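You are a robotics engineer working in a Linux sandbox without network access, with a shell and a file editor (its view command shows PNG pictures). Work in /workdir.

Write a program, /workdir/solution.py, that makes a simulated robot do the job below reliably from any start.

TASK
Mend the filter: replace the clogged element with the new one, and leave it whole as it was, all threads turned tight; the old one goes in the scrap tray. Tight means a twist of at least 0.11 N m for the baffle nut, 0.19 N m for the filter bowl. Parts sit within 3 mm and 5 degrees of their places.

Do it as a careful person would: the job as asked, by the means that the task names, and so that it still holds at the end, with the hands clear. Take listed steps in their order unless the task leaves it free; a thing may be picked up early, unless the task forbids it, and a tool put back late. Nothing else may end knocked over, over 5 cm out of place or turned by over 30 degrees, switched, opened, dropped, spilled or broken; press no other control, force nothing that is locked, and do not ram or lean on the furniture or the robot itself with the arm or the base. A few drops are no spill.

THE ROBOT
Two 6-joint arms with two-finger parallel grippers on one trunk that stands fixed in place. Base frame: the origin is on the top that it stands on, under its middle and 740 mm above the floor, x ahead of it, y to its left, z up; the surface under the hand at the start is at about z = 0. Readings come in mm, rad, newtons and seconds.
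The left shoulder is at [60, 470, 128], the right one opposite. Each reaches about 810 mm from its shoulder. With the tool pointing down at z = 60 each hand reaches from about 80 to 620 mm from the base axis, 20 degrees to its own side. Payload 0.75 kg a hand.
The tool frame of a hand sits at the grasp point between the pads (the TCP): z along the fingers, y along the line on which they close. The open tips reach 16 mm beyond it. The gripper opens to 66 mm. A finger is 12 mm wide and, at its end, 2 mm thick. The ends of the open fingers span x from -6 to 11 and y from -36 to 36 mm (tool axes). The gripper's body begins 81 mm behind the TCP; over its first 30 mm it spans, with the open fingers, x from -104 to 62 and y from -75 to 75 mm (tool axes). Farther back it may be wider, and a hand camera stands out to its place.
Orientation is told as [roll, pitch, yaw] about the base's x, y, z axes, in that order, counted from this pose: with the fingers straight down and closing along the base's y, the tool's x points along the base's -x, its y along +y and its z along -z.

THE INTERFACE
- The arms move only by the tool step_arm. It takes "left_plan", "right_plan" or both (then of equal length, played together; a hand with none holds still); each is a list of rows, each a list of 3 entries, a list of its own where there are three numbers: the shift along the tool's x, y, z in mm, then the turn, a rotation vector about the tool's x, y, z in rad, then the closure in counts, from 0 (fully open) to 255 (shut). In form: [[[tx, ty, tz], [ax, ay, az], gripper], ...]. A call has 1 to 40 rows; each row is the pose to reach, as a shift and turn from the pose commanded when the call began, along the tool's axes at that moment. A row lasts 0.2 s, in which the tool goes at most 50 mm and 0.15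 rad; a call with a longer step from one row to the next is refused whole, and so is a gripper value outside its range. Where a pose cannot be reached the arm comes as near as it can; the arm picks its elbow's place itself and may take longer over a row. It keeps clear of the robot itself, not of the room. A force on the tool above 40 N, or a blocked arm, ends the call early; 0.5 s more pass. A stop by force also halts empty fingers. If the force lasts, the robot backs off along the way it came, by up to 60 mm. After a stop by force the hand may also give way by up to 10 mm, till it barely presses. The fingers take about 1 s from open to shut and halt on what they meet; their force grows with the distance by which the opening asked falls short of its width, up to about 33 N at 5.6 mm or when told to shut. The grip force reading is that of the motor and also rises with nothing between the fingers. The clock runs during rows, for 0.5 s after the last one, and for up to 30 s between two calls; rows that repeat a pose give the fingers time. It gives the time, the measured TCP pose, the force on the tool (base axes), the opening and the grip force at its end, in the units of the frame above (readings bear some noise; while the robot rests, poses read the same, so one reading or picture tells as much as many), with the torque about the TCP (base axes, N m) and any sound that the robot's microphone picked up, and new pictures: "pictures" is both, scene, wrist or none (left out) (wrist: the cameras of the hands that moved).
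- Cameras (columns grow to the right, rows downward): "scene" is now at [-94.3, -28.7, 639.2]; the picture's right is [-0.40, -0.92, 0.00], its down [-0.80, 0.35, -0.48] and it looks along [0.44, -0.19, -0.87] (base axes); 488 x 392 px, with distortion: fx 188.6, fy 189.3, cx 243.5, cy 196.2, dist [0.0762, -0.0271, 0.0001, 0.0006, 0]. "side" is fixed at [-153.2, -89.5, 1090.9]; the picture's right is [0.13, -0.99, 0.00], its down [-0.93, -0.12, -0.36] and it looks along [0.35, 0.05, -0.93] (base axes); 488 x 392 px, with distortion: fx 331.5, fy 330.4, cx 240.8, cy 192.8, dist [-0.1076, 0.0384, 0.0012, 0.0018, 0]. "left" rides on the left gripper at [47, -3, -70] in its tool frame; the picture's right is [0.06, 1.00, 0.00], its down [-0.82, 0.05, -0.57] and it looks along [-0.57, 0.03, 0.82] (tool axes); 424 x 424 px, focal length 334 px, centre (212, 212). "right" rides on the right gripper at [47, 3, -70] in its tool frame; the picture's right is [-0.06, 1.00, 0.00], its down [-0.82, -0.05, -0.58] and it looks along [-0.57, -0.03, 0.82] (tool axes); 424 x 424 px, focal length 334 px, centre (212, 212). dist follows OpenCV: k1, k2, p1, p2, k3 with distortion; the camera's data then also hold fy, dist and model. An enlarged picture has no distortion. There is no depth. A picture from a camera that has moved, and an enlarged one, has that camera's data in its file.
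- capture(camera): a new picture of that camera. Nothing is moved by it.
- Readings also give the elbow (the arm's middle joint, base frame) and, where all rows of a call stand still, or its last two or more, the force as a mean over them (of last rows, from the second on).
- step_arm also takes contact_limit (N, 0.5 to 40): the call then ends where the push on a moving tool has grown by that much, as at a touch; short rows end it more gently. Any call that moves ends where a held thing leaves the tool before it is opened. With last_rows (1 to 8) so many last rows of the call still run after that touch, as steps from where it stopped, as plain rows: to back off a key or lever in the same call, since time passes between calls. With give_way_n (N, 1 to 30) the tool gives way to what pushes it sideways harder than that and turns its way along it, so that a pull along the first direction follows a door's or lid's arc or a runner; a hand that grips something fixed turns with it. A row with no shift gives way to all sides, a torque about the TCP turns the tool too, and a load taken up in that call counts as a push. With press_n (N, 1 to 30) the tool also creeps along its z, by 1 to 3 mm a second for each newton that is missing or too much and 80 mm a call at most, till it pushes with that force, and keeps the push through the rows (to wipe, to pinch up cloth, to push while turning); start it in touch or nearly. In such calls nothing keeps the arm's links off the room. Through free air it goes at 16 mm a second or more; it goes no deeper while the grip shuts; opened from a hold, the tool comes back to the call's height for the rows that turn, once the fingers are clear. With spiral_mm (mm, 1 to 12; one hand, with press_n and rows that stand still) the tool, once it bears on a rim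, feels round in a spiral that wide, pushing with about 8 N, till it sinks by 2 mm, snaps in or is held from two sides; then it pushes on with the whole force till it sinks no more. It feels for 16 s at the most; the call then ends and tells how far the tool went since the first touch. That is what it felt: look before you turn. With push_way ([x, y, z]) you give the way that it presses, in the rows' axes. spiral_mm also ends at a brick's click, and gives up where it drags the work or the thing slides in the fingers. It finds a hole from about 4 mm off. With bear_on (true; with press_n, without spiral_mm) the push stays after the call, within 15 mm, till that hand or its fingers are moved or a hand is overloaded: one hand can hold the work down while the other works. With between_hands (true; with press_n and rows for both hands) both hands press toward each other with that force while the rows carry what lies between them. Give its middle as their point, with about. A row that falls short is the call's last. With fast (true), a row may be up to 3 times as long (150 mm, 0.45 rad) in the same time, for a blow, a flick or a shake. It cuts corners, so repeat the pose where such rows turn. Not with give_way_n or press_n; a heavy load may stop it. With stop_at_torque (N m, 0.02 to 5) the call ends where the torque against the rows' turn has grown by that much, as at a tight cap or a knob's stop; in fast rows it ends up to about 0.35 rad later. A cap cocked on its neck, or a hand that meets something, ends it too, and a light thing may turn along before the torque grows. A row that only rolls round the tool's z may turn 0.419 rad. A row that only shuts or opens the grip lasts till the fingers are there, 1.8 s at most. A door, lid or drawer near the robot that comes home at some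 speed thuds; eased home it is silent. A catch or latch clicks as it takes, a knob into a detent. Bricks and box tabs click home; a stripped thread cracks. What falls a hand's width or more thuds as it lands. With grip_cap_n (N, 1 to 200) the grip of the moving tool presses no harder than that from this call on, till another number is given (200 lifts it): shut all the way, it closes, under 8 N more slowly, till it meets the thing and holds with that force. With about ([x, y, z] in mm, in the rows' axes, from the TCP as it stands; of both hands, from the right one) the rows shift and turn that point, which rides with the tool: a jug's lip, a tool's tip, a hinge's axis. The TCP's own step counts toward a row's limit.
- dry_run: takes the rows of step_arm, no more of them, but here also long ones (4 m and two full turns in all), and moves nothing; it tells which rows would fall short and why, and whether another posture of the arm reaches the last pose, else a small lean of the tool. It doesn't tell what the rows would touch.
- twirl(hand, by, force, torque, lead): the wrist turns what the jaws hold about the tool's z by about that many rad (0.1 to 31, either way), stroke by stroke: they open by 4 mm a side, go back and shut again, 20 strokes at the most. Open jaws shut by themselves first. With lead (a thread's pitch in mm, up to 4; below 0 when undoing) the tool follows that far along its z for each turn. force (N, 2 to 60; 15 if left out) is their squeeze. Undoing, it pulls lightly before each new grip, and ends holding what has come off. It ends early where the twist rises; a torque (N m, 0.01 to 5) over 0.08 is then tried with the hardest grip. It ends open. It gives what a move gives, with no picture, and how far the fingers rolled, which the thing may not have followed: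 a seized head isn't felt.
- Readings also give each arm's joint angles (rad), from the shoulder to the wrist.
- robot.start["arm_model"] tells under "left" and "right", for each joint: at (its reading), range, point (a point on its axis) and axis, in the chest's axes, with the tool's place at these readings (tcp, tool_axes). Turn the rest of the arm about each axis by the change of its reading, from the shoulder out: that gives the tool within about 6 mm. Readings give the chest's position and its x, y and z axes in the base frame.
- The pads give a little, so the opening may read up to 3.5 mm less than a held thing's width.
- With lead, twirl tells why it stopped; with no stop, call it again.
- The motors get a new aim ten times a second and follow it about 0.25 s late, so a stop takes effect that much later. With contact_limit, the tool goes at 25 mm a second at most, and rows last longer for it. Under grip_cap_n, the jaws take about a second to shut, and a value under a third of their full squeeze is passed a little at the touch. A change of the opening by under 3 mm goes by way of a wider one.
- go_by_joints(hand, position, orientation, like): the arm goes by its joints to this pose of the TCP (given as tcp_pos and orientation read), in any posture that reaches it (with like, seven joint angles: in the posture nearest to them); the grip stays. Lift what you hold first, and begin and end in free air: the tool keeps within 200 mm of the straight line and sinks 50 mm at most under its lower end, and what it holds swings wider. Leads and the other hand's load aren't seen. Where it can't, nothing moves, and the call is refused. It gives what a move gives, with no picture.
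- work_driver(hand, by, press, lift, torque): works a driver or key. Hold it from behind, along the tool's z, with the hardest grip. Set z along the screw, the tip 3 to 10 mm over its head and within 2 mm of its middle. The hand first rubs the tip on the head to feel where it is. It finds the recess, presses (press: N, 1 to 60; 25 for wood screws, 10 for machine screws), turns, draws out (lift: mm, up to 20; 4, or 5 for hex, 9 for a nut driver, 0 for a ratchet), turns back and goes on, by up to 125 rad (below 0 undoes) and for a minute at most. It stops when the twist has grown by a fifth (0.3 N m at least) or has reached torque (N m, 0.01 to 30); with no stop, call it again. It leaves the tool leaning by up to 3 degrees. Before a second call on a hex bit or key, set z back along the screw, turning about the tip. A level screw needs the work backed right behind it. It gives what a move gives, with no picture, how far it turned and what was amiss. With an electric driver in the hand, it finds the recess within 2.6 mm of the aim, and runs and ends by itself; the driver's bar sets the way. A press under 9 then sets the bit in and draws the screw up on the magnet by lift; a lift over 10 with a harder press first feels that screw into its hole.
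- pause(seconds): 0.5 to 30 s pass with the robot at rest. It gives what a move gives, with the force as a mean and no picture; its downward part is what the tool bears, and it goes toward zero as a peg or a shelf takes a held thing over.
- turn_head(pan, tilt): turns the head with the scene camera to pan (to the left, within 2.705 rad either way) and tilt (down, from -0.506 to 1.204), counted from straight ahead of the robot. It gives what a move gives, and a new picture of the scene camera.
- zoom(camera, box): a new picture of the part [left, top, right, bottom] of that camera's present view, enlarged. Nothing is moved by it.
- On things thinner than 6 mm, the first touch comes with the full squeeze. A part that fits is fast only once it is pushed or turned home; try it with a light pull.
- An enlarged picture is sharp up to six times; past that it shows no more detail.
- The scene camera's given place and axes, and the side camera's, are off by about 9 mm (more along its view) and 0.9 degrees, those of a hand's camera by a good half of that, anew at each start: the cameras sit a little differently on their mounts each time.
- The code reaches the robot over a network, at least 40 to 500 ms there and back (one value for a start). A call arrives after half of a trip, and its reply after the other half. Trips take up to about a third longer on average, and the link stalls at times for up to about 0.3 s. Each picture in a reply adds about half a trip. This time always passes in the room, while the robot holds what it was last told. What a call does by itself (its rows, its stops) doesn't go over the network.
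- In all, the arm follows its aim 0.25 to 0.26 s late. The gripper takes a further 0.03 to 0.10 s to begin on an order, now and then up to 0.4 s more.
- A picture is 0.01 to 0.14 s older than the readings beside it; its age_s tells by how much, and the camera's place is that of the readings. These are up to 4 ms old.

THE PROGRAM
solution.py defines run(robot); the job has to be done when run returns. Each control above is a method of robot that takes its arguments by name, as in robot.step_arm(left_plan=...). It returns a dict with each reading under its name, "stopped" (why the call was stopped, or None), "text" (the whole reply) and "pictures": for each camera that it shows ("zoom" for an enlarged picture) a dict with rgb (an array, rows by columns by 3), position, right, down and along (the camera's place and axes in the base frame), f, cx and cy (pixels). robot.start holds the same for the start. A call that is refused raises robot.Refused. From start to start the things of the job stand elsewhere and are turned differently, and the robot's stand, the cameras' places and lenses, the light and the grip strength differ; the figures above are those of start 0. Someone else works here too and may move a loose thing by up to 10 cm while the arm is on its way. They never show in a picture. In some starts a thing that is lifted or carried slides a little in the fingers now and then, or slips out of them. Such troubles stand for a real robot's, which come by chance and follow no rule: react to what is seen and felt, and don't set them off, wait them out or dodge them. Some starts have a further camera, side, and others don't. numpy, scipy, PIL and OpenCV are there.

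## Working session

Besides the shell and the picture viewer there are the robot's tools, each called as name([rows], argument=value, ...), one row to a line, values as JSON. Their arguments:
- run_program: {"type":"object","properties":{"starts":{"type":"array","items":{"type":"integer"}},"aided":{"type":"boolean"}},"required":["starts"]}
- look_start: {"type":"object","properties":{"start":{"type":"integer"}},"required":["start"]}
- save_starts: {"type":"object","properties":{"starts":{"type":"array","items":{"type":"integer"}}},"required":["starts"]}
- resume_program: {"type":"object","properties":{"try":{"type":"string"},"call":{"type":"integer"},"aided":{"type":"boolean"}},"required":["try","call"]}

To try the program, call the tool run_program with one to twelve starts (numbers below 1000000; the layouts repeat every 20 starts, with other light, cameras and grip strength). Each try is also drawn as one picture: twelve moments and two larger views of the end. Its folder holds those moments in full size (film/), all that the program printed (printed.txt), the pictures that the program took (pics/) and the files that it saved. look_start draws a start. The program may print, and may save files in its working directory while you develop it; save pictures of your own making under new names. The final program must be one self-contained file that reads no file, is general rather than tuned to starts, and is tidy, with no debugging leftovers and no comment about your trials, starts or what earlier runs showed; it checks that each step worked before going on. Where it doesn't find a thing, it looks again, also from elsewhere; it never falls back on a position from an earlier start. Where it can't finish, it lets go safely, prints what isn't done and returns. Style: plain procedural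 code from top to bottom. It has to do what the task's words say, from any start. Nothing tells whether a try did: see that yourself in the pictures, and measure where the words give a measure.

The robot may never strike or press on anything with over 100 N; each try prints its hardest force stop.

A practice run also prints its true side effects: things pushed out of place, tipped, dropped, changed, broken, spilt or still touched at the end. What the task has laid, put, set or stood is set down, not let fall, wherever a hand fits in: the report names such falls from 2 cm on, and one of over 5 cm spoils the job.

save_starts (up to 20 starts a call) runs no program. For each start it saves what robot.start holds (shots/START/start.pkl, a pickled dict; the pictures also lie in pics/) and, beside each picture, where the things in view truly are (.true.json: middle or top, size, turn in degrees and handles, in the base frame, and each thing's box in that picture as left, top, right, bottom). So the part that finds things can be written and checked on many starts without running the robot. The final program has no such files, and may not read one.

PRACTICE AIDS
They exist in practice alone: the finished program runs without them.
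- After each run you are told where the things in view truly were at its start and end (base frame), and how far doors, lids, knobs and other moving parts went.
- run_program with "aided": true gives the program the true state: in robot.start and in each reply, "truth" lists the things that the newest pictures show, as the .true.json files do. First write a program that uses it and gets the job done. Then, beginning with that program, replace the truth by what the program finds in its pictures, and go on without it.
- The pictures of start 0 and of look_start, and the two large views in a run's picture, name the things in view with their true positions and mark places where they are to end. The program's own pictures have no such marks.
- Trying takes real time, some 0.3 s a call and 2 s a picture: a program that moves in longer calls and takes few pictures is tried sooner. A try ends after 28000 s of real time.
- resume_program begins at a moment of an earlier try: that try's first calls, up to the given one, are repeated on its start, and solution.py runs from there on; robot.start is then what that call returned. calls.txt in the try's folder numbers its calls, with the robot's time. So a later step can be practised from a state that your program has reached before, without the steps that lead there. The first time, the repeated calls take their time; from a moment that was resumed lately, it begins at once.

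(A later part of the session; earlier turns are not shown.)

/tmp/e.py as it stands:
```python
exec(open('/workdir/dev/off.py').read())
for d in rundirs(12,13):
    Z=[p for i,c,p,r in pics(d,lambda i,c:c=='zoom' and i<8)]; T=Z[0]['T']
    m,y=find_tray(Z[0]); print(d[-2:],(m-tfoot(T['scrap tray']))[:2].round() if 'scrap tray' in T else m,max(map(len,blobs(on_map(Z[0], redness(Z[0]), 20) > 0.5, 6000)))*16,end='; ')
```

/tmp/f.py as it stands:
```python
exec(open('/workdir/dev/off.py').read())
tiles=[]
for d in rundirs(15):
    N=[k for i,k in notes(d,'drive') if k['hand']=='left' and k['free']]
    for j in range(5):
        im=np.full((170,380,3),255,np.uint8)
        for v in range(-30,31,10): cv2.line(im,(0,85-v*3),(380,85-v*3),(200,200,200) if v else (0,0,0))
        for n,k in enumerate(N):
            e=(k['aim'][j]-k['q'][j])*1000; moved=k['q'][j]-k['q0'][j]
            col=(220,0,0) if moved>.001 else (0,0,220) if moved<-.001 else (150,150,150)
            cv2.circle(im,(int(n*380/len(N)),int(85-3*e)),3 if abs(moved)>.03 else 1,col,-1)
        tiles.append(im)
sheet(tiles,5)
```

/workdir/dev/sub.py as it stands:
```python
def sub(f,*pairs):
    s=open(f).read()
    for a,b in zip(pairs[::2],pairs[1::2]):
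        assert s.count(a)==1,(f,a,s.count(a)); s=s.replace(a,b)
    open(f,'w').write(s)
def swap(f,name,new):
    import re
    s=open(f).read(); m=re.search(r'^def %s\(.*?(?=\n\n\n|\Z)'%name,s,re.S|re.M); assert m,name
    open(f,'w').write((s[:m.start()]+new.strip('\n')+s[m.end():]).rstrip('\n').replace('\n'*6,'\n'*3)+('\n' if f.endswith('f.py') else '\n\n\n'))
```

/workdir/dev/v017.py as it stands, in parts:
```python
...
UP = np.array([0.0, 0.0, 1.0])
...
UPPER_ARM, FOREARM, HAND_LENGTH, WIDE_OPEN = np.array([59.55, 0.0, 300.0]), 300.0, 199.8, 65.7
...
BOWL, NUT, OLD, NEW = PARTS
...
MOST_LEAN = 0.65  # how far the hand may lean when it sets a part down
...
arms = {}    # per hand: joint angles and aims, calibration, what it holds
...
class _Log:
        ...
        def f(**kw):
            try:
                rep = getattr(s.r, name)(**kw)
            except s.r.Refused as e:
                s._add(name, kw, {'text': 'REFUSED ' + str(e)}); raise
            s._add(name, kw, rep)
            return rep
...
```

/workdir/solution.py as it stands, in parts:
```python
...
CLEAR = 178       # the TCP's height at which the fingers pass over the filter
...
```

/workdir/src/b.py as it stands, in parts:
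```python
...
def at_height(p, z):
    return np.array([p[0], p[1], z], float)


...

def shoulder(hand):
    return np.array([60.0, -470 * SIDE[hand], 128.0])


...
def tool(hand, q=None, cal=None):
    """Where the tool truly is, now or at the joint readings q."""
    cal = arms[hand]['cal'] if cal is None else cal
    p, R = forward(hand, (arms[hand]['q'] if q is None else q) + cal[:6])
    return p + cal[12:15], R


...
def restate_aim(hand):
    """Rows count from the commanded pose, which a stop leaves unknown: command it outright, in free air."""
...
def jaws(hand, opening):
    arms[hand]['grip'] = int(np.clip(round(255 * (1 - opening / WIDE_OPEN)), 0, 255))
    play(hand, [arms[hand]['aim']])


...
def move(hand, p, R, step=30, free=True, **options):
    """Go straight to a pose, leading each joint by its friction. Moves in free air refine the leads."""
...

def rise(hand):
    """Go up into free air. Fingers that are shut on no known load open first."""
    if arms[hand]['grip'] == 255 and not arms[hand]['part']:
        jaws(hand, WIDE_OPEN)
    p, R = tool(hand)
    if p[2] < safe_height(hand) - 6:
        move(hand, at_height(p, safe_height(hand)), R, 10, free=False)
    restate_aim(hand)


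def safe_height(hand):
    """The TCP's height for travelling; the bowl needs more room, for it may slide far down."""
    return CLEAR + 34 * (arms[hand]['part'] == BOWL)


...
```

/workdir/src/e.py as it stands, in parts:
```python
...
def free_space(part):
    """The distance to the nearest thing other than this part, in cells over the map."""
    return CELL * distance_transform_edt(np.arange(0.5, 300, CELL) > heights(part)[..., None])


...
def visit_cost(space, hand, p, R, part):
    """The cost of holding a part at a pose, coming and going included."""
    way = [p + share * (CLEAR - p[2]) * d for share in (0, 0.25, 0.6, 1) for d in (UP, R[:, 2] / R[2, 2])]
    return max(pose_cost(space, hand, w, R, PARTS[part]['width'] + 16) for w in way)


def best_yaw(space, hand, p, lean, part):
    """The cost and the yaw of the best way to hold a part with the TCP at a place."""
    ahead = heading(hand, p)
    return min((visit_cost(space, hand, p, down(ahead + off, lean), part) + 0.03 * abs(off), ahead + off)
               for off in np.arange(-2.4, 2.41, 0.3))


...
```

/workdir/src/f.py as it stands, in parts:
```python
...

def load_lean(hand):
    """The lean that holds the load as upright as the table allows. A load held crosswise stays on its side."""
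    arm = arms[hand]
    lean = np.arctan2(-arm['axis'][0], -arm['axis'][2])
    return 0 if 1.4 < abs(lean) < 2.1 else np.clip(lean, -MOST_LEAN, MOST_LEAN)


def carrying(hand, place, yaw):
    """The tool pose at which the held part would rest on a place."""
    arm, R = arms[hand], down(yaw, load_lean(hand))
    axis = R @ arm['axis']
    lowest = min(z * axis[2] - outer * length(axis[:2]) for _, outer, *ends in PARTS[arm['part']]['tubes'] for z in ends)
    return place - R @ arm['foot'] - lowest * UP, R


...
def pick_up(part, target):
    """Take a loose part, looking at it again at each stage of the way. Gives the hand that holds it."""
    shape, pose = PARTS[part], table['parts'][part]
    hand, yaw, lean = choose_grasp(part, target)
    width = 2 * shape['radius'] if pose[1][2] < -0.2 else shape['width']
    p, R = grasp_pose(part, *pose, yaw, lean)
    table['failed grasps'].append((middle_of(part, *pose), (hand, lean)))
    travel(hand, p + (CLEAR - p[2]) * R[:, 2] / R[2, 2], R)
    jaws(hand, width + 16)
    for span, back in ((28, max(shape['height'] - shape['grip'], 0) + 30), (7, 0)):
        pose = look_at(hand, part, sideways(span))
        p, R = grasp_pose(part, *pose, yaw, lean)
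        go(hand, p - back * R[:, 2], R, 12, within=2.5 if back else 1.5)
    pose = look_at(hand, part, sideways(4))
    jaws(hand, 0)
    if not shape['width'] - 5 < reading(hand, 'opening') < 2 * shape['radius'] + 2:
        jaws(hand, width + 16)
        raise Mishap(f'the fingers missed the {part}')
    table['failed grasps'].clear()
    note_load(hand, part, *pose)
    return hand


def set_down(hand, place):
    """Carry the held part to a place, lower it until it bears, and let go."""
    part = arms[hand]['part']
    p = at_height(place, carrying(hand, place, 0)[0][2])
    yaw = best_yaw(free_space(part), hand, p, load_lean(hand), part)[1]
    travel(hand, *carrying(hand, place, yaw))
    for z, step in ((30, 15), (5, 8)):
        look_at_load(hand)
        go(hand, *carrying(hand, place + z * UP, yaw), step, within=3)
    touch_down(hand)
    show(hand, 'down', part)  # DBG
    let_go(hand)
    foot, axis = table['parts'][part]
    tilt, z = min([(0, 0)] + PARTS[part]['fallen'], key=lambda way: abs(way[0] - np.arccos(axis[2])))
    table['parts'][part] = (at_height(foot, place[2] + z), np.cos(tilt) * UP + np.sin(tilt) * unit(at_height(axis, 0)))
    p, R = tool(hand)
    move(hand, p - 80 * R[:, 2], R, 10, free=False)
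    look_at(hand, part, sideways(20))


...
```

run_program(starts=[0,1,15,104,105,107,108,111], aided=true)

```text
start 0: the program ran to its end; ended at 1160 s after 616 calls; force stops 0; side effects: none; picture: runs/019_start0/film.png
truly, at the start (base frame, mm): new element middle [55.0, -61.0, 18.0], turned -86.0 degrees; baffle nut middle [164.0, 0.0, 102.0], turned -90.0 degrees; filter bowl middle [164.0, 0.0, 97.0], turned -90.0 degrees; clogged element middle [164.0, 0.0, 76.0], turned -90.0 degrees; scrap tray top [156.0, -215.0, 4.0], turned -65.0 degrees; leaflet holder middle [479.0, 540.0, 107.0], turned -90.0 degrees; scrap tray middle [156.0, -215.0, 15.0], turned -65.0 degrees
truly, at the end (base frame, mm): new element middle [164.0, 0.0, 76.0], turned -106.0 degrees; baffle nut middle [164.0, 0.0, 102.0], turned -72.0 degrees; filter bowl middle [164.0, 0.0, 97.0], turned -97.0 degrees; clogged element middle [158.0, -216.0, 22.0], turned -98.0 degrees; scrap tray top [156.0, -215.0, 4.0], turned -65.0 degrees; leaflet holder middle [479.0, 540.0, 107.0], turned -90.0 degrees; scrap tray middle [156.0, -215.0, 15.0], turned -65.0 degrees
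[616] The filter is mended.

start 1: the program ran to its end; ended at 1370 s after 704 calls; force stops 0; side effects: none; picture: runs/019_start1/film.png
truly, at the start (base frame, mm): new element middle [120.0, 47.0, 18.0], turned -176.0 degrees; baffle nut middle [214.0, 0.0, 102.0], turned -90.0 degrees; filter bowl middle [214.0, 0.0, 97.0], turned -90.0 degrees; clogged element middle [214.0, 0.0, 76.0], turned -90.0 degrees; scrap tray top [202.0, -191.0, 4.0], turned -102.0 degrees; leaflet middle [454.0, 4.0, 133.0], turned -92.0 degrees; scrap tray middle [202.0, -191.0, 15.0], turned -102.0 degrees
truly, at the end (base frame, mm): new element middle [214.0, 0.0, 76.0], turned -158.0 degrees; baffle nut middle [214.0, 0.0, 102.0], turned -43.0 degrees; filter bowl middle [214.0, 0.0, 97.0], turned -163.0 degrees; clogged element middle [203.0, -194.0, 22.0], turned -100.0 degrees; scrap tray top [202.0, -191.0, 4.0], turned -102.0 degrees; leaflet holder middle [529.0, 540.0, 107.0], turned -90.0 degrees; scrap tray middle [202.0, -191.0, 15.0], turned -102.0 degrees
[704] The filter is mended.

start 15: the program ran to its end; ended at 1204 s after 639 calls; force stops 0; side effects: none; picture: runs/019_start15/film.png
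truly, at the start (base frame, mm): new element middle [343.0, -41.0, 18.0], turned -132.0 degrees; baffle nut middle [314.0, 50.0, 102.0], turned -90.0 degrees; filter bowl middle [314.0, 50.0, 97.0], turned -90.0 degrees; clogged element middle [314.0, 50.0, 76.0], turned -90.0 degrees; scrap tray top [223.0, -119.0, 4.0], turned -109.0 degrees; scrap tray middle [223.0, -119.0, 15.0], turned -109.0 degrees; leaflet middle [546.0, 68.0, 133.0], turned -79.0 degrees
truly, at the end (base frame, mm): new element middle [314.0, 50.0, 76.0], turned -173.0 degrees; baffle nut middle [314.0, 50.0, 102.0], turned -114.0 degrees; filter bowl middle [314.0, 50.0, 97.0], turned -175.0 degrees; clogged element middle [226.0, -123.0, 22.0], turned -118.0 degrees; scrap tray top [223.0, -119.0, 4.0], turned -109.0 degrees; scrap tray middle [223.0, -119.0, 15.0], turned -109.0 degrees
[639] The filter is mended.

start 104: the program ran to its end; ended at 1302 s after 617 calls; force stops 0; side effects: none; picture: runs/019_start104/film.png
truly, at the start (base frame, mm): new element middle [243.0, 206.0, 18.0], turned 44.0 degrees; baffle nut middle [164.0, 0.0, 102.0], turned -90.0 degrees; filter bowl middle [164.0, 0.0, 97.0], turned -90.0 degrees; clogged element middle [164.0, 0.0, 76.0], turned -90.0 degrees; scrap tray top [189.0, -168.0, 4.0], turned -62.0 degrees; leaflet middle [435.0, -88.0, 133.0], turned -103.0 degrees; scrap tray middle [189.0, -168.0, 15.0], turned -62.0 degrees
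truly, at the end (base frame, mm): new element middle [164.0, 0.0, 76.0], turned 102.0 degrees; baffle nut middle [164.0, 0.0, 102.0], turned -176.0 degrees; filter bowl middle [164.0, 0.0, 97.0], turned -111.0 degrees; clogged element middle [193.0, -175.0, 22.0], turned -98.0 degrees; scrap tray top [189.0, -168.0, 4.0], turned -62.0 degrees; leaflet holder middle [479.0, 540.0, 107.0], turned -90.0 degrees; scrap tray middle [189.0, -168.0, 15.0], turned -62.0 degrees
[617] The filter is mended.

start 105: the program ran to its end; ended at 976 s after 554 calls; force stops 0; side effects: none; picture: runs/019_start105/film.png
truly, at the start (base frame, mm): new element middle [103.0, 216.0, 18.0], turned 40.0 degrees; baffle nut middle [214.0, 50.0, 102.0], turned -90.0 degrees; filter bowl middle [214.0, 50.0, 97.0], turned -90.0 degrees; clogged element middle [214.0, 50.0, 76.0], turned -90.0 degrees; scrap tray top [175.0, -211.0, 4.0], turned -117.0 degrees; leaflet middle [391.0, 152.0, 133.0], turned -91.0 degrees; scrap tray middle [175.0, -211.0, 15.0], turned -117.0 degrees
truly, at the end (base frame, mm): new element middle [214.0, 50.0, 76.0], turned -116.0 degrees; baffle nut middle [172.0, 222.0, 9.0], turned 25.0 degrees; filter bowl middle [-5.0, 152.0, 49.0], turned -10.0 degrees; clogged element middle [181.0, -211.0, 22.0], turned -98.0 degrees; scrap tray top [175.0, -211.0, 4.0], turned -117.0 degrees; leaflet holder middle [529.0, 590.0, 107.0], turned -90.0 degrees; leaflet middle [391.0, 152.0, 133.0], turned -91.0 degrees; scrap tray middle [175.0, -211.0, 15.0], turned -117.0 degrees
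[554] Not done: screw the nut on, screw the bowl on.

start 107: the program ran to its end; ended at 445 s after 217 calls; force stops 5, the hardest at 46 N; side effects: none; picture: runs/019_start107/film.png
truly, at the start (base frame, mm): new element middle [215.0, 288.0, 18.0], turned 112.0 degrees; baffle nut middle [214.0, 50.0, 102.0], turned -90.0 degrees; filter bowl middle [214.0, 50.0, 97.0], turned -90.0 degrees; clogged element middle [214.0, 50.0, 76.0], turned -90.0 degrees; scrap tray top [216.0, -198.0, 4.0], turned -91.0 degrees; leaflet middle [412.0, 125.0, 133.0], turned -94.0 degrees; scrap tray middle [216.0, -198.0, 15.0], turned -91.0 degrees
truly, at the end (base frame, mm): new element middle [215.0, 288.0, 18.0], turned 112.0 degrees; baffle nut middle [214.0, 50.0, 102.0], turned -90.0 degrees; filter bowl middle [66.0, 36.0, 26.0], turned 34.0 degrees; clogged element middle [214.0, 50.0, 76.0], turned -90.0 degrees; scrap tray top [216.0, -198.0, 4.0], turned -91.0 degrees; leaflet holder middle [529.0, 590.0, 107.0], turned -90.0 degrees; scrap tray middle [216.0, -198.0, 15.0], turned -91.0 degrees; leaflet middle [412.0, 125.0, 133.0], turned -94.0 degrees
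wl off, take the nut off, put the clogged element in the tray, fit the new element, screw the nut on, screw the bowl on.

start 108: the program ran to its end; ended at 1016 s after 609 calls; force stops 0; side effects: none; picture: runs/019_start108/film.png
truly, at the start (base frame, mm): new element middle [269.0, 251.0, 18.0], turned 131.0 degrees; baffle nut middle [214.0, 50.0, 102.0], turned -90.0 degrees; filter bowl middle [214.0, 50.0, 97.0], turned -90.0 degrees; clogged element middle [214.0, 50.0, 76.0], turned -90.0 degrees; scrap tray top [227.0, -111.0, 4.0], turned -94.0 degrees; leaflet middle [453.0, 89.0, 133.0], turned -104.0 degrees; scrap tray middle [227.0, -111.0, 15.0], turned -94.0 degrees
truly, at the end (base frame, mm): new element middle [146.0, 268.0, 14.0], turned -160.0 degrees; baffle nut middle [295.0, 389.0, 9.0], turned 54.0 degrees; filter bowl middle [65.0, 148.0, 49.0], turned -81.0 degrees; clogged element middle [221.0, -111.0, 22.0], turned -99.0 degrees; scrap tray top [227.0, -111.0, 4.0], turned -94.0 degrees; leaflet holder middle [529.0, 590.0, 107.0], turned -90.0 degrees; scrap tray middle [227.0, -111.0, 15.0], turned -94.0 degrees
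[609] Not done: fit the new element, screw the nut on, screw the bowl on.

start 111: the program ran to its end; ended at 1170 s after 552 calls; force stops 0; side effects: none; picture: runs/019_start111/film.png
truly, at the start (base frame, mm): new element middle [223.0, 170.0, 18.0], turned -97.0 degrees; baffle nut middle [164.0, 50.0, 102.0], turned -90.0 degrees; filter bowl middle [164.0, 50.0, 97.0], turned -90.0 degrees; clogged element middle [164.0, 50.0, 76.0], turned -90.0 degrees; scrap tray top [261.0, -206.0, 4.0], turned -88.0 degrees; leaflet middle [443.0, 90.0, 133.0], turned -91.0 degrees; scrap tray middle [261.0, -206.0, 15.0], turned -88.0 degrees
truly, at the end (base frame, mm): new element middle [164.0, 49.0, 76.0], turned -49.0 degrees; baffle nut middle [164.0, 50.0, 102.0], turned -46.0 degrees; filter bowl middle [164.0, 50.0, 97.0], turned -63.0 degrees; clogged element middle [258.0, -201.0, 22.0], turned -113.0 degrees; scrap tray top [261.0, -206.0, 4.0], turned -88.0 degrees; leaflet holder middle [479.0, 590.0, 107.0], turned -90.0 degrees; scrap tray middle [261.0, -206.0, 15.0], turned -88.0 degrees; leaflet middle [443.0, 90.0, 133.0], turned -91.0 degrees
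[552] The filter is mended.
```

```bash
cd /workdir; f(){ echo "#### $1"; awk -F'[][]' -v a=$2 -v b=$3 '$2>=a && $2<=b' runs/019_start$1/out.txt | grep -v "stops so far: [0-9]*, the hardest at [0-9]* N'\]" | cut -c1-170; }; grep -n "Mishap\|DROP" runs/019_start10{5,8}/out.txt | cut -c10-130; f 107 100 217 | head -60
```

```text
start105/out.txt:20:[237] DROP baffle nut [ -1.24   2.76 139.11]
start105/out.txt:21:[239] DROP -> ([212.0, 52.0], -18.0, 23, 92.0)
start105/out.txt:22:[240] Mishap: the baffle nut slipped out of the fingers.
start105/out.txt:27:[254] Mishap: stopped in row 21 (left hand): the held thing left the tool; the commanded pose is now 
start105/out.txt:53:[340] DROP new element [-83.42 127.45 176.57]
start105/out.txt:54:[342] DROP -> ([260.0, 253.0], 76.0, 90, 0.0)
start105/out.txt:55:[343] Mishap: the new element slipped out of the fingers.
start105/out.txt:89:[476] DROP baffle nut [-35.16  13.89 178.98]
start105/out.txt:90:[478] DROP -> ([-59.0, 43.0], 23.0, 0, 0.0)
start105/out.txt:91:[479] Mishap: the baffle nut slipped out of the fingers.
start105/out.txt:112:[513] Mishap: the left hand did not get to its place.
start105/out.txt:126:[524] Mishap: the left hand did not get to its place.
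start105/out.txt:140:[535] Mishap: the left hand did not get to its place.
start108/out.txt:21:[219] DROP baffle nut [-16.89  45.49 176.81]
start108/out.txt:22:[221] DROP -> ([171.0, 167.0], 42.0, 0, 0.0)
start108/out.txt:23:[222] Mishap: the baffle nut slipped out of the fingers.
start108/out.txt:51:[296] DROP new element [ 56.58 201.94 150.3 ]
start108/out.txt:52:[298] DROP -> ([293.0, 243.0], 72.0, 90, -5.0)
start108/out.txt:53:[299] Mishap: the new element slipped out of the fingers.
start108/out.txt:88:[414] Mishap: the new element will not stand up.
start108/out.txt:122:[512] Mishap: the new element will not stand up.
start108/out.txt:156:[606] Mishap: the new element will not stand up.
#### 107
[110] free after 7 by 4.7 p [  0.2   0.6 114.3] Fz -3.9 Tz 0.02 op 48.8 33.1 
[113]    >> ['heard: thud']
[113] DROP filter bowl [-38.76  25.1  211.66]
[115] DROP -> ([66.0, 36.0], 34.0, 92, -16.0)
[116] Mishap: the filter bowl slipped out of the fingers.
{127s}[116] == lay_aside ('filter bowl',) 226.5
{160s}[135] found filter bowl ['0.43'] err [-1.3 -0.2 -0.4] tilt 92
[135] grasp filter bowl ['4.69 left 0.6 0.7', '5.74 left 3.7 -0.6']
[138] see filter bowl 0.50 [93.13  1.69 28.  ] err [-0.4 -2.3 -0.4] tilt 92
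[140] see filter bowl 0.55 [92.4   3.12 27.44] err [-1.  -0.7 -0.5] tilt 92
[141]    >> ["left hand out of reach, approached as far as the arm can: row 5 (row 5: the arm would meet the robot's body; short by 12.0 mm and 0.0 rad)", "stopped in row
[141] Mishap: stopped in row 6 (left hand): the force on the tool passed its limit at 43 N (the readings are from after the stop) (hand on the robot's body); the commande
{178s}[141] == lay_aside ('filter bowl',) 266.4
[141] grasp filter bowl ['5.12 left 0.6 0.7', '6.40 left 0.6 0.6']
[143] restate left [ 1.64  2.04  0.07 -6.85 -0.84  4.44]
[146] see filter bowl 0.48 [92.88  2.09 27.96] err [-0.7 -2.  -0.4] tilt 92
[148] see filter bowl 0.55 [92.34  3.57 27.36] err [-1.1 -0.3 -0.5] tilt 92
[149]    >> ["left hand out of reach, approached as far as the arm can: row 5 (row 5: the arm would meet the robot's body; short by 12.0 mm and 0.0 rad)", "stopped in row
[149] Mishap: stopped in row 6 (left hand): the force on the tool passed its limit at 42 N (the readings are from after the stop) (hand on the robot's body); the commande
{193s}[149] == lay_aside ('filter bowl',) 285.3
[149] grasp filter bowl ['5.08 left 0.6 0.7', '6.33 left 3.7 -0.6']
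[151] restate left [ 0.54  2.82 -2.08 -3.72  2.79  1.55]
[154] see filter bowl 0.31 [93.43  3.5  31.13] err [-0.2 -0.8 -0. ] tilt 92
[156] see filter bowl 0.32 [93.67  2.79 29.89] err [-0.  -1.5 -0.2] tilt 92
[157]    >> ["left hand out of reach, approached as far as the arm can: row 5 (row 5: the arm would meet the robot's body; short by 4.0 mm and 0.0 rad)", "stopped in row 
[157] Mishap: stopped in row 6 (left hand): the force on the tool passed its limit at 40 N (the readings are from after the stop) (hand on the robot's body); the commande
{210s}[157] == lay_aside ('filter bowl',) 308.5
[157] grasp filter bowl ['5.16 left 0.6 0.7', '6.40 left 0.6 0.6']
[159] restate left [-0.59  2.6  -1.23 -1.06  4.49 -0.47]
[162] see filter bowl 0.45 [93.05  2.35 28.09] err [-0.6 -1.8 -0.4] tilt 92
[164] see filter bowl 0.55 [92.57  3.02 27.71] err [-0.9 -1.  -0.4] tilt 92
[165]    >> ["left hand out of reach, approached as far as the arm can: row 5 (row 5: the arm would meet the robot's body; short by 12.0 mm and 0.0 rad)", "stopped in row
[165] Mishap: stopped in row 6 (left hand): the force on the tool passed its limit at 46 N (the readings are from after the stop) (hand on the robot's body); the commande
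{227s}[165] == lay_aside ('filter bowl',) 331.4
[165] grasp filter bowl ['5.27 left 0.6 0.7', '6.40 left 0.6 0.6']
[167] restate left [-0.85  1.98 -0.16 -0.57  0.61 -1.07]
[170] see filter bowl 0.41 [93.15  2.92 29.34] err [-0.8 -1.5 -0.2] tilt 92
[172] see filter bowl 0.43 [93.45  3.24 28.74] err [-0.4 -1.1 -0.3] tilt 92
[173]    >> ["left hand out of reach, approached as far as the arm can: row 4 (row 4: the arm would meet the robot's body; short by 14.0 mm and 0.0 rad)"]
[174] restate left [ 3.38  1.81  1.71 -0.21  1.38  8.53]
[175]    >> ["left hand out of reach, approached as far as the arm can: row 2 (row 2: the arm would meet the robot's body; short by 9.0 mm and 0.0 rad)"]
[176] restate left [ 0.51  0.17 -1.03  1.06  1.5   2.03]
[177]    >> ["left hand out of reach, approached as far as the arm can: row 2 (row 2: the arm would meet the robot's body; short by 9.0 mm and 0.017 rad)"]
[178] restate left [ 1.07 -1.23  0.47 -0.72  0.59  6.31]
[179]    >> ["left hand out of reach, approached as far as the arm can: row 2 (row 2: the arm would meet the robot's body; short by 8.0 mm and 0.017 rad)"]
[180] restate left [ 0.9  -0.06 -0.64  0.14  0.97  4.8 ]
[181]    >> ["left hand out of reach, approached as far as the arm can: row 2 (row 2: the arm would meet the robot's body; short by 8.0 mm and 0.017 rad)"]
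[181] go: off left [ 8.63  1.02 35.9 ] 1.5
[181] Mishap: the left hand did not get to its place.
{245s}[181] == lay_aside ('filter bowl',) 357.1
[181] grasp filter bowl ['5.24 left 0.6 0.7', '6.40 left 0.6 0.6']
[183] restate left [-0.02  4.82 -1.45  0.49  1.6  -0.01]
[186] see filter bowl 0.30 [94.12  2.05 22.55] err [ 0.6 -1.9 -1. ] tilt 92
[188] see filter bowl 0.40 [94.08  2.82 25.13] err [ 0.4 -1.3 -0.7] tilt 92
[189]    >> ["left hand out of reach, approached as far as the arm can: row 4 (row 4: the arm would meet the robot's body; short by 12.0 mm and 0.0 rad)"]
[190] restate left [ 1.93  1.55 -0.16  0.72  1.57  3.64]
[191]    >> ["left hand out of reach, approached as far as the arm can: row 2 (row 2: the arm would meet the robot's body; short by 8.0 mm and 0.0 rad)"]
[192] restate left [ 0.7  -0.03 -0.33  0.07  0.5   2.65]
[193]    >> ["left hand out of reach, approached as far as the arm can: row 2 (row 2: the arm would meet the robot's body; short by 7.0 mm and 0.0 rad)"]
```

```bash
cd /workdir; cat > tools/seg.sh <<'EOF'
#!/bin/bash
echo "#### $1"; awk -F'[][]' -v a=$2 -v b=$3 '$2>=a && $2<=b' /workdir/runs/$1/out.txt | grep -v "\['stops so far: [0-9]*, the hardest at [0-9]* N'\]\|restate" | cut -c1-${4:-150}
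EOF
chmod +x tools/seg.sh; tools/seg.sh 019_start108 299 370; tools/seg.sh 019_start105 237 262; tools/seg.sh 019_start105 479 515 190
```

```text
#### 019_start108
[299] Mishap: the new element slipped out of the fingers.
{339s}[299] == install ('new element',) 572.0
{359s}[319] found new element ['0.66', '0.66', '0.66'] err [ 1.8 -5.1 -0. ] tilt 90
[319] grasp new element ['1.18 left 3.7 0.0', '1.80 left 6.8 -0.0']
[323] see new element 0.72 [270.44 228.47  17.67] err [0.2 0.2 1. ] tilt 90
[325] see new element 0.65 [270.93 227.78  14.11] err [ 0.8 -0.9  0. ] tilt 90
[327] see new element 0.61 [270.79 227.42  14.58] err [ 0.8 -0.9  0.2] tilt 90
[331] load 0.74 [-19.12  -0.     9.25] tilt 57.3 err [1.4 0.2 0. ] tilt 89
[333] load 0.66 [-19.12   0.     9.32] tilt 57.3 err [ 1.6 -0.   0.2] tilt 89
[338] down p [-66.9 218.3  23.3] Fz 7.1 Tz -0.02 op 26.7 33.0 
[342] see new element 0.66 [149.54 231.16  15.31] err [1.1 0.1 0.4] tilt 90
[342] grasp new element ['3.80 left -0.0 0.0', '14.20 left 3.1 -0.0']
[346] see new element 0.68 [149.34 232.26  14.  ] err [ 0.7  1.2 -0. ] tilt 90
[348] see new element 0.70 [149.43 231.58  15.1 ] err [1.2 0.6 0.3] tilt 90
[350] see new element 0.64 [149.93 231.28  14.16] err [1.3 0.2 0. ] tilt 90
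[354] load 0.73 [-19.94   0.    11.05] tilt 57.3 err [1.1 0.7 0.3] tilt 89
[356] load 0.67 [-19.89   0.    10.84] tilt 57.3 err [ 1.4  0.2 -0.4] tilt 90
[362] down p [-68.3 218.6  23.9] Fz 10.0 Tz 0.01 op 26.3 32.8 
[366] see new element 0.69 [147.61 230.42  13.89] err [ 1.4  0.5 -0. ] tilt 90
[366] grasp new element ['3.81 left -0.0 0.0', '14.21 left 3.1 -0.0']
[370] see new element 0.71 [148.44 229.39  17.57] err [ 1.7 -0.9  1. ] tilt 90
#### 019_start105
[237] DROP baffle nut [ -1.24   2.76 139.11]
[239] DROP -> ([212.0, 52.0], -18.0, 23, 92.0)
[240] Mishap: the baffle nut slipped out of the fingers.
{290s}[240] == lay_aside ('baffle nut',) 523.1
[247] see baffle nut 0.44 [202.48  44.23 101.69] err [ 0.9 -0.5  1.2] tilt 23
[250] regrip 31.1
[254]    >> ['stopped in row 21 (left hand): the held thing left the tool; the commanded pose is now the measured one']
[254] Mishap: stopped in row 21 (left hand): the held thing left the tool; the commanded pose is now the measured one.
{303s}[254] == lay_aside ('baffle nut',) 548.3
[262] see baffle nut 0.73 [203.14  43.44  99.72] err [-0.5  0.7  0.2] tilt 0
#### 019_start105
[479] Mishap: the baffle nut slipped out of the fingers.
{545s}[479] == install ('baffle nut',) 885.1
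{553s}[488] found baffle nut ['0.67'] err [ 4.8 -3.7 -0.5] tilt 0
[488] grasp baffle nut ['4.29 left 0.9 0.6', '4.84 left -0.0 0.2']
[491] see baffle nut 0.70 [-71.31  38.78   0.  ] err [-1.9  3.  -0.5] tilt 0
[494] see baffle nut 0.72 [-70.43  39.43   0.  ] err [-1.   3.6 -0.5] tilt 0
[495]    >> ["left hand out of reach, approached as far as the arm can: row 3 (row 3: the arm would meet the robot's body; short by 3.0 mm and 0.0 rad)"]
[501] see baffle nut 0.67 [-70.24  39.94   0.  ] err [-0.8  4.2 -0.5] tilt 0
[503]    >> ["left hand out of reach, approached as far as the arm can: row 5 (row 5: the arm would meet the robot's body; short by 4.0 mm and 0.0 rad)"]
[505]    >> ["left hand out of reach, approached as far as the arm can: row 1 (row 1: the arm would meet the robot's body; short by 24.0 mm and 0.035 rad)"]
[507]    >> ["left hand out of reach, approached as far as the arm can: row 1 (row 1: the arm would meet the robot's body; short by 23.0 mm and 0.035 rad)"]
[509]    >> ["left hand out of reach, approached as far as the arm can: row 1 (row 1: the arm would meet the robot's body; short by 24.0 mm and 0.035 rad)"]
[511]    >> ["left hand out of reach, approached as far as the arm can: row 1 (row 1: the arm would meet the robot's body; short by 22.0 mm and 0.035 rad)"]
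[513]    >> ["left hand out of reach, approached as far as the arm can: row 1 (row 1: the arm would meet the robot's body; short by 24.0 mm and 0.035 rad)"]
[513] go: off left [-270.33    4.92 -124.57] 4
[513] Mishap: the left hand did not get to its place.
{570s}[513] == install ('baffle nut',) 925.9
[514]    >> ["left hand out of reach, approached as far as the arm can: row 1 (row 1: the arm would meet the robot's body; short by 20.0 mm and 0.035 rad)"]
```

```bash
cd /workdir && cat > /tmp/ed.py <<'EOF'
exec(open('/workdir/dev/sub.py').read())
swap('src/b.py','rise','''
def rise(hand):
    """Go up into free air, straight or else back along the fingers. Fingers shut on no known load open first."""
    if arms[hand]['grip'] == 255 and not arms[hand]['part']:
        jaws(hand, WIDE_OPEN)
    for way in ways_up(tool(hand)[1]):
        p, R = tool(hand)
        if p[2] < safe_height(hand) - 6:
            move(hand, p + (safe_height(hand) - p[2]) * way, R, 10, free=False)
    restate_aim(hand)
''')
sub('src/b.py','def shoulder(','''def ways_up(R):
    """The steps that gain 1 mm of height: straight up, and back along the fingers."""
    return UP, R[:, 2] / R[2, 2]


def shoulder(''')
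sub('src/e.py',"for d in (UP, R[:, 2] / R[2, 2])]","for d in ways_up(R)]")
sub('src/f.py',"(CLEAR - p[2]) * R[:, 2] / R[2, 2], R)","(CLEAR - p[2]) * ways_up(R)[1], R)",
'''    part = arms[hand]['part']
    p = at_height(place, carrying(hand, place, 0)[0][2])
    yaw = best_yaw(free_space(part), hand, p, load_lean(hand), part)[1]
''','''    part, lean = arms[hand]['part'], load_lean(hand)
    if crosswise(hand) and part != OLD:
        lean = 0.7 * np.sign(arms[hand]['axis'][0])   # leave room for the grasp that will stand it up
    yaw = best_yaw(free_space(part), hand, at_height(place, carrying(hand, place, 0)[0][2]), lean, part)[1]
''')
swap('src/f.py','load_lean','''
def crosswise(hand):
    return -0.17 < arms[hand]['axis'][2] < 0.5


def load_lean(hand):
    """The lean that holds the load as upright as the table allows. A load held crosswise stays on its side."""
    x, _, z = arms[hand]['axis']
    return 0 if crosswise(hand) else np.clip(np.arctan2(-x, -z), -MOST_LEAN, MOST_LEAN)
''')
EOF
python /tmp/ed.py; tools/build.sh; awk 'length>120 && !/# DBG/ {print FILENAME": "FNR": "length}' src/*.py
```

```text
src/a.py: 18: 122
src/d.py: 96: 121
src/e.py: 171: 135
src/f.py: 87: 121
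```

run_program(starts=[200,201,202,203,204,205,206,207,208,209,210,211], aided=true)

```text
start 200: the program ran to its end; ended at 1004 s after 522 calls; force stops 0; side effects: none; picture: runs/020_start200/film.png
truly, at the start (base frame, mm): new element middle [55.0, -61.0, 18.0], turned -86.0 degrees; baffle nut middle [164.0, 0.0, 102.0], turned -90.0 degrees; filter bowl middle [164.0, 0.0, 97.0], turned -90.0 degrees; clogged element middle [164.0, 0.0, 76.0], turned -90.0 degrees; scrap tray top [156.0, -215.0, 4.0], turned -65.0 degrees; leaflet holder middle [479.0, 540.0, 107.0], turned -90.0 degrees; scrap tray middle [156.0, -215.0, 15.0], turned -65.0 degrees
truly, at the end (base frame, mm): new element middle [164.0, 0.0, 76.0], turned -117.0 degrees; baffle nut middle [164.0, 0.0, 102.0], turned -74.0 degrees; filter bowl middle [164.0, 0.0, 97.0], turned -69.0 degrees; clogged element middle [157.0, -217.0, 22.0], turned -99.0 degrees; scrap tray top [157.0, -215.0, 4.0], turned -65.0 degrees; leaflet holder middle [479.0, 540.0, 107.0], turned -90.0 degrees; scrap tray middle [157.0, -215.0, 15.0], turned -65.0 degrees
[522] The filter is mended.

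start 201: the program ran to its end; ended at 1060 s after 502 calls; force stops 0; side effects: none; picture: runs/020_start201/film.png
truly, at the start (base frame, mm): new element middle [120.0, 47.0, 18.0], turned -176.0 degrees; baffle nut middle [214.0, 0.0, 102.0], turned -90.0 degrees; filter bowl middle [214.0, 0.0, 97.0], turned -90.0 degrees; clogged element middle [214.0, 0.0, 76.0], turned -90.0 degrees; scrap tray top [202.0, -191.0, 4.0], turned -102.0 degrees; leaflet middle [454.0, 4.0, 133.0], turned -92.0 degrees; scrap tray middle [202.0, -191.0, 15.0], turned -102.0 degrees
truly, at the end (base frame, mm): new element middle [214.0, 0.0, 76.0], turned 173.0 degrees; baffle nut middle [214.0, 0.0, 102.0], turned -39.0 degrees; filter bowl middle [214.0, 0.0, 97.0], turned -105.0 degrees; clogged element middle [205.0, -197.0, 22.0], turned -100.0 degrees; scrap tray top [202.0, -191.0, 4.0], turned -102.0 degrees; leaflet holder middle [529.0, 540.0, 107.0], turned -90.0 degrees; scrap tray middle [202.0, -191.0, 15.0], turned -102.0 degrees
[502] The filter is mended.

start 202: the program ran to its end; ended at 1179 s after 615 calls; force stops 0; side effects: none; picture: runs/020_start202/film.png
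truly, at the start (base frame, mm): new element middle [282.0, 200.0, 18.0], turned 68.0 degrees; baffle nut middle [314.0, 0.0, 102.0], turned -90.0 degrees; filter bowl middle [314.0, 0.0, 97.0], turned -90.0 degrees; clogged element middle [314.0, 0.0, 76.0], turned -90.0 degrees; scrap tray top [199.0, -111.0, 4.0], turned -84.0 degrees; scrap tray middle [199.0, -111.0, 15.0], turned -84.0 degrees; leaflet middle [502.0, 47.0, 133.0], turned -96.0 degrees
truly, at the end (base frame, mm): new element middle [314.0, 0.0, 76.0], turned 42.0 degrees; baffle nut middle [314.0, 0.0, 102.0], turned -51.0 degrees; filter bowl middle [314.0, 0.0, 97.0], turned -111.0 degrees; clogged element middle [200.0, -114.0, 22.0], turned -83.0 degrees; scrap tray top [199.0, -111.0, 4.0], turned -84.0 degrees; scrap tray middle [199.0, -111.0, 15.0], turned -84.0 degrees
[615] The filter is mended.

start 203: the program ran to its end; ended at 1096 s after 513 calls; force stops 0; side effects: none; picture: runs/020_start203/film.png
truly, at the start (base frame, mm): new element middle [258.0, -80.0, 18.0], turned 20.0 degrees; baffle nut middle [264.0, 0.0, 102.0], turned -90.0 degrees; filter bowl middle [264.0, 0.0, 97.0], turned -90.0 degrees; clogged element middle [264.0, 0.0, 76.0], turned -90.0 degrees; scrap tray top [157.0, -151.0, 4.0], turned -101.0 degrees; leaflet middle [492.0, 115.0, 133.0], turned -92.0 degrees; scrap tray middle [157.0, -151.0, 15.0], turned -101.0 degrees
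truly, at the end (base frame, mm): new element middle [264.0, 0.0, 76.0], turned 5.0 degrees; baffle nut middle [264.0, 0.0, 102.0], turned 168.0 degrees; filter bowl middle [264.0, 0.0, 97.0], turned -80.0 degrees; clogged element middle [158.0, -151.0, 22.0], turned -84.0 degrees; scrap tray top [157.0, -150.0, 4.0], turned -101.0 degrees; leaflet holder middle [579.0, 540.0, 107.0], turned -90.0 degrees; scrap tray middle [157.0, -150.0, 15.0], turned -101.0 degrees; leaflet middle [492.0, 115.0, 133.0], turned -92.0 degrees
[513] The filter is mended.

start 204: the program ran to its end; ended at 1233 s after 567 calls; force stops 0; side effects: none; picture: runs/020_start204/film.png
truly, at the start (base frame, mm): new element middle [243.0, 206.0, 18.0], turned 44.0 degrees; baffle nut middle [164.0, 0.0, 102.0], turned -90.0 degrees; filter bowl middle [164.0, 0.0, 97.0], turned -90.0 degrees; clogged element middle [164.0, 0.0, 76.0], turned -90.0 degrees; scrap tray top [189.0, -168.0, 4.0], turned -62.0 degrees; leaflet middle [435.0, -88.0, 133.0], turned -103.0 degrees; scrap tray middle [189.0, -168.0, 15.0], turned -62.0 degrees
truly, at the end (base frame, mm): new element middle [164.0, 1.0, 76.0], turned 5.0 degrees; baffle nut middle [164.0, 0.0, 102.0], turned 141.0 degrees; filter bowl middle [164.0, 0.0, 97.0], turned -62.0 degrees; clogged element middle [193.0, -168.0, 22.0], turned -101.0 degrees; scrap tray top [189.0, -168.0, 4.0], turned -62.0 degrees; leaflet holder middle [479.0, 540.0, 107.0], turned -90.0 degrees; scrap tray middle [189.0, -168.0, 15.0], turned -62.0 degrees; leaflet middle [435.0, -88.0, 133.0], turned -103.0 degrees
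[567] The filter is mended.

start 205: the program ran to its end; ended at 1044 s after 527 calls; force stops 0; side effects: none; picture: runs/020_start205/film.png
truly, at the start (base frame, mm): new element middle [103.0, 216.0, 18.0], turned 40.0 degrees; baffle nut middle [214.0, 50.0, 102.0], turned -90.0 degrees; filter bowl middle [214.0, 50.0, 97.0], turned -90.0 degrees; clogged element middle [214.0, 50.0, 76.0], turned -90.0 degrees; scrap tray top [175.0, -211.0, 4.0], turned -117.0 degrees; leaflet middle [391.0, 152.0, 133.0], turned -91.0 degrees; scrap tray middle [175.0, -211.0, 15.0], turned -117.0 degrees
truly, at the end (base frame, mm): new element middle [214.0, 50.0, 76.0], turned 51.0 degrees; baffle nut middle [214.0, 50.0, 102.0], turned -89.0 degrees; filter bowl middle [214.0, 50.0, 97.0], turned -80.0 degrees; clogged element middle [177.0, -205.0, 22.0], turned -96.0 degrees; scrap tray top [175.0, -211.0, 4.0], turned -117.0 degrees; leaflet holder middle [529.0, 590.0, 107.0], turned -90.0 degrees; leaflet middle [391.0, 152.0, 133.0], turned -91.0 degrees; scrap tray middle [175.0, -211.0, 15.0], turned -117.0 degrees
[527] The filter is mended.

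start 206: the program ran to its end; ended at 1014 s after 496 calls; force stops 0; side effects: none; picture: runs/020_start206/film.png
truly, at the start (base frame, mm): new element middle [236.0, 188.0, 18.0], turned -132.0 degrees; baffle nut middle [164.0, 100.0, 102.0], turned -90.0 degrees; filter bowl middle [164.0, 100.0, 97.0], turned -90.0 degrees; clogged element middle [164.0, 100.0, 76.0], turned -90.0 degrees; scrap tray top [203.0, -96.0, 4.0], turned -102.0 degrees; leaflet middle [478.0, 28.0, 133.0], turned -88.0 degrees
truly, at the end (base frame, mm): new element middle [164.0, 101.0, 76.0], turned 148.0 degrees; baffle nut middle [164.0, 100.0, 102.0], turned -100.0 degrees; filter bowl middle [164.0, 100.0, 97.0], turned -57.0 degrees; clogged element middle [204.0, -97.0, 22.0], turned -100.0 degrees; scrap tray top [203.0, -96.0, 4.0], turned -102.0 degrees; leaflet holder middle [479.0, 640.0, 107.0], turned -90.0 degrees
[496] The filter is mended.

start 207: the program ran to its end; ended at 959 s after 495 calls; force stops 0; side effects: none; picture: runs/020_start207/film.png
truly, at the start (base frame, mm): new element middle [215.0, 288.0, 18.0], turned 112.0 degrees; baffle nut middle [214.0, 50.0, 102.0], turned -90.0 degrees; filter bowl middle [214.0, 50.0, 97.0], turned -90.0 degrees; clogged element middle [214.0, 50.0, 76.0], turned -90.0 degrees; scrap tray top [216.0, -198.0, 4.0], turned -91.0 degrees; leaflet middle [412.0, 125.0, 133.0], turned -94.0 degrees; scrap tray middle [216.0, -198.0, 15.0], turned -91.0 degrees
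truly, at the end (base frame, mm): new element middle [214.0, 50.0, 76.0], turned 91.0 degrees; baffle nut middle [214.0, 50.0, 102.0], turned -38.0 degrees; filter bowl middle [214.0, 50.0, 97.0], turned -123.0 degrees; clogged element middle [212.0, -194.0, 22.0], turned -103.0 degrees; scrap tray top [216.0, -198.0, 4.0], turned -91.0 degrees; leaflet holder middle [529.0, 590.0, 107.0], turned -90.0 degrees; scrap tray middle [216.0, -198.0, 15.0], turned -91.0 degrees; leaflet middle [412.0, 125.0, 133.0], turned -94.0 degrees
[495] The filter is mended.

start 208: the program ran to its end; ended at 1148 s after 508 calls; force stops 0; side effects: none; picture: runs/020_start208/film.png
truly, at the start (base frame, mm): new element middle [269.0, 251.0, 18.0], turned 131.0 degrees; baffle nut middle [214.0, 50.0, 102.0], turned -90.0 degrees; filter bowl middle [214.0, 50.0, 97.0], turned -90.0 degrees; clogged element middle [214.0, 50.0, 76.0], turned -90.0 degrees; scrap tray top [227.0, -111.0, 4.0], turned -94.0 degrees; leaflet middle [453.0, 89.0, 133.0], turned -104.0 degrees; scrap tray middle [227.0, -111.0, 15.0], turned -94.0 degrees
truly, at the end (base frame, mm): new element middle [214.0, 50.0, 76.0], turned 102.0 degrees; baffle nut middle [214.0, 50.0, 102.0], turned -35.0 degrees; filter bowl middle [214.0, 50.0, 97.0], turned -126.0 degrees; clogged element middle [222.0, -116.0, 22.0], turned -98.0 degrees; scrap tray top [227.0, -111.0, 4.0], turned -94.0 degrees; leaflet holder middle [529.0, 590.0, 107.0], turned -90.0 degrees; leaflet middle [453.0, 89.0, 133.0], turned -104.0 degrees
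[508] The filter is mended.

start 209: the program ran to its end; ended at 1167 s after 529 calls; force stops 0; side effects: none; picture: runs/020_start209/film.png
truly, at the start (base frame, mm): new element middle [332.0, 8.0, 18.0], turned 41.0 degrees; baffle nut middle [264.0, 0.0, 102.0], turned -90.0 degrees; filter bowl middle [264.0, 0.0, 97.0], turned -90.0 degrees; clogged element middle [264.0, 0.0, 76.0], turned -90.0 degrees; scrap tray top [357.0, -202.0, 4.0], turned -85.0 degrees; scrap tray middle [357.0, -202.0, 15.0], turned -85.0 degrees; leaflet middle [538.0, 133.0, 133.0], turned -77.0 degrees
truly, at the end (base frame, mm): new element middle [264.0, 0.0, 76.0], turned 171.0 degrees; baffle nut middle [264.0, 0.0, 102.0], turned -74.0 degrees; filter bowl middle [264.0, 0.0, 97.0], turned -81.0 degrees; clogged element middle [353.0, -198.0, 22.0], turned -115.0 degrees; scrap tray top [357.0, -202.0, 4.0], turned -85.0 degrees; scrap tray middle [357.0, -202.0, 15.0], turned -85.0 degrees; leaflet holder middle [579.0, 540.0, 107.0], turned -90.0 degrees
[529] The filter is mended.

start 210: the program ran to its end; ended at 1100 s after 518 calls; force stops 0; side effects: none; picture: runs/020_start210/film.png
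truly, at the start (base frame, mm): new element middle [98.0, -11.0, 18.0], turned -76.0 degrees; baffle nut middle [214.0, 50.0, 102.0], turned -90.0 degrees; filter bowl middle [214.0, 50.0, 97.0], turned -90.0 degrees; clogged element middle [214.0, 50.0, 76.0], turned -90.0 degrees; scrap tray top [214.0, -124.0, 4.0], turned -122.0 degrees; scrap tray middle [214.0, -124.0, 15.0], turned -122.0 degrees; leaflet middle [476.0, 144.0, 133.0], turned -102.0 degrees
truly, at the end (base frame, mm): new element middle [214.0, 50.0, 76.0], turned -24.0 degrees; baffle nut middle [214.0, 50.0, 102.0], turned -64.0 degrees; filter bowl middle [214.0, 50.0, 97.0], turned -117.0 degrees; clogged element middle [216.0, -129.0, 22.0], turned -97.0 degrees; scrap tray top [214.0, -124.0, 4.0], turned -122.0 degrees; leaflet holder middle [529.0, 590.0, 107.0], turned -90.0 degrees; scrap tray middle [214.0, -124.0, 15.0], turned -122.0 degrees; leaflet middle [476.0, 144.0, 133.0], turned -102.0 degrees
[518] The filter is mended.

start 211: the program ran to its end; ended at 978 s after 482 calls; force stops 0; side effects: none; picture: runs/020_start211/film.png
truly, at the start (base frame, mm): new element middle [223.0, 170.0, 18.0], turned -97.0 degrees; baffle nut middle [164.0, 50.0, 102.0], turned -90.0 degrees; filter bowl middle [164.0, 50.0, 97.0], turned -90.0 degrees; clogged element middle [164.0, 50.0, 76.0], turned -90.0 degrees; scrap tray top [261.0, -206.0, 4.0], turned -88.0 degrees; leaflet middle [443.0, 90.0, 133.0], turned -91.0 degrees; scrap tray middle [261.0, -206.0, 15.0], turned -88.0 degrees
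truly, at the end (base frame, mm): new element middle [164.0, 50.0, 76.0], turned -114.0 degrees; baffle nut middle [164.0, 50.0, 102.0], turned -62.0 degrees; filter bowl middle [164.0, 50.0, 97.0], turned -113.0 degrees; clogged element middle [263.0, -209.0, 22.0], turned -114.0 degrees; scrap tray top [261.0, -206.0, 4.0], turned -88.0 degrees; leaflet holder middle [479.0, 590.0, 107.0], turned -90.0 degrees; scrap tray middle [261.0, -206.0, 15.0], turned -88.0 degrees; leaflet middle [443.0, 90.0, 133.0], turned -91.0 degrees
[482] The filter is mended.
```

```bash
cd /workdir; mkdir -p keep && cp -r src keep/src020; grep "Mishap\|>>\|go: off\|regrip" runs/020_*/out.txt | cut -c10-150; for d in runs/020_*; do echo -n "${d##*start}: "; grep -o "seat [0-9]*\|screw [0-9.]*\|free after [0-9]*" $d/out.txt | tr '\n' ',' | sed 's/seat /s/g; s/free after /f/g; s/screw /w/g'; grep tighten $d/out.txt | awk '{printf " T(%d)%s", NF-2, $NF}'; echo; done
```

```text
start202/out.txt:[324] go: off left [-0.41  0.5  -2.55] 1.5
start202/out.txt:[354] Mishap: the baffle nut is no longer at [152. 191.   0.].
start202/out.txt:[437] go: off left [-1.45 -0.5   0.79] 1.2
start202/out.txt:[495] go: off left [ 0.75 -1.21  0.43] 1.2
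start203/out.txt:[310] Mishap: the baffle nut is no longer at [120. 130.   0.].
start203/out.txt:[354] go: off left [-0.94 -0.39 -1.26] 1.2
start203/out.txt:[389] go: off left [-1.33  0.02  1.66] 1.2
start204/out.txt:[94] go: off right [-0.97 -0.31 -0.93] 1.2
start204/out.txt:[458] Mishap: the filter bowl is no longer at [  17. -176.    0.].
start205/out.txt:[369] go: off left [-0.83  0.6  -1.33] 1.2
start207/out.txt:[74] go: off left [-0.27  0.59 -2.28] 1.2
start208/out.txt:[349] go: off left [ 0.07 -1.03 -1.7 ] 1.2
start209/out.txt:[81] go: off left [ 0.2   0.84 -1.47] 1.2
start210/out.txt:[238] go: off right [ 1.01 -0.52 -2.5 ] 1.5
start210/out.txt:[273] go: off left [-1.62  0.15 -1.71] 1.5
200: f7,f14,s0,s0,w38.1,s0,w18.6, T(14)0.29] T(10)0.45]
201: f7,f14,s0,s0,w37.7,s0,w19.4, T(11)0.29] T(9)0.49]
202: f7,f14,s0,s0,w37.9,s0,w19.4, T(10)0.32] T(9)0.44]
203: f7,f14,s0,s0,w38.7,s0,w18.9, T(8)0.27] T(7)0.67]
204: f8,f14,s0,s0,w39.0,s0,w18.9, T(6)0.28] T(9)0.54]
205: f7,f14,s0,s0,w38.5,s0,w18.9, T(8)0.28] T(9)0.61]
206: f7,f14,s0,s0,w38.7,s0,w18.6, T(12)0.27] T(9)0.46]
207: f7,f14,s0,s0,w37.7,s0,w20.0, T(7)0.3] T(10)0.52]
208: f7,f14,s0,s0,w37.7,s0,w19.6, T(13)0.27] T(13)0.52]
209: f7,f14,s0,s0,w38.1,s0,w18.9, T(18)0.29] T(9)0.67]
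210: f7,f14,s0,s0,w38.1,s0,w19.5, T(12)0.29] T(8)0.57]
211: f7,f14,s0,s0,w37.7,s0,w19.5, T(8)0.35] T(9)0.48]
```

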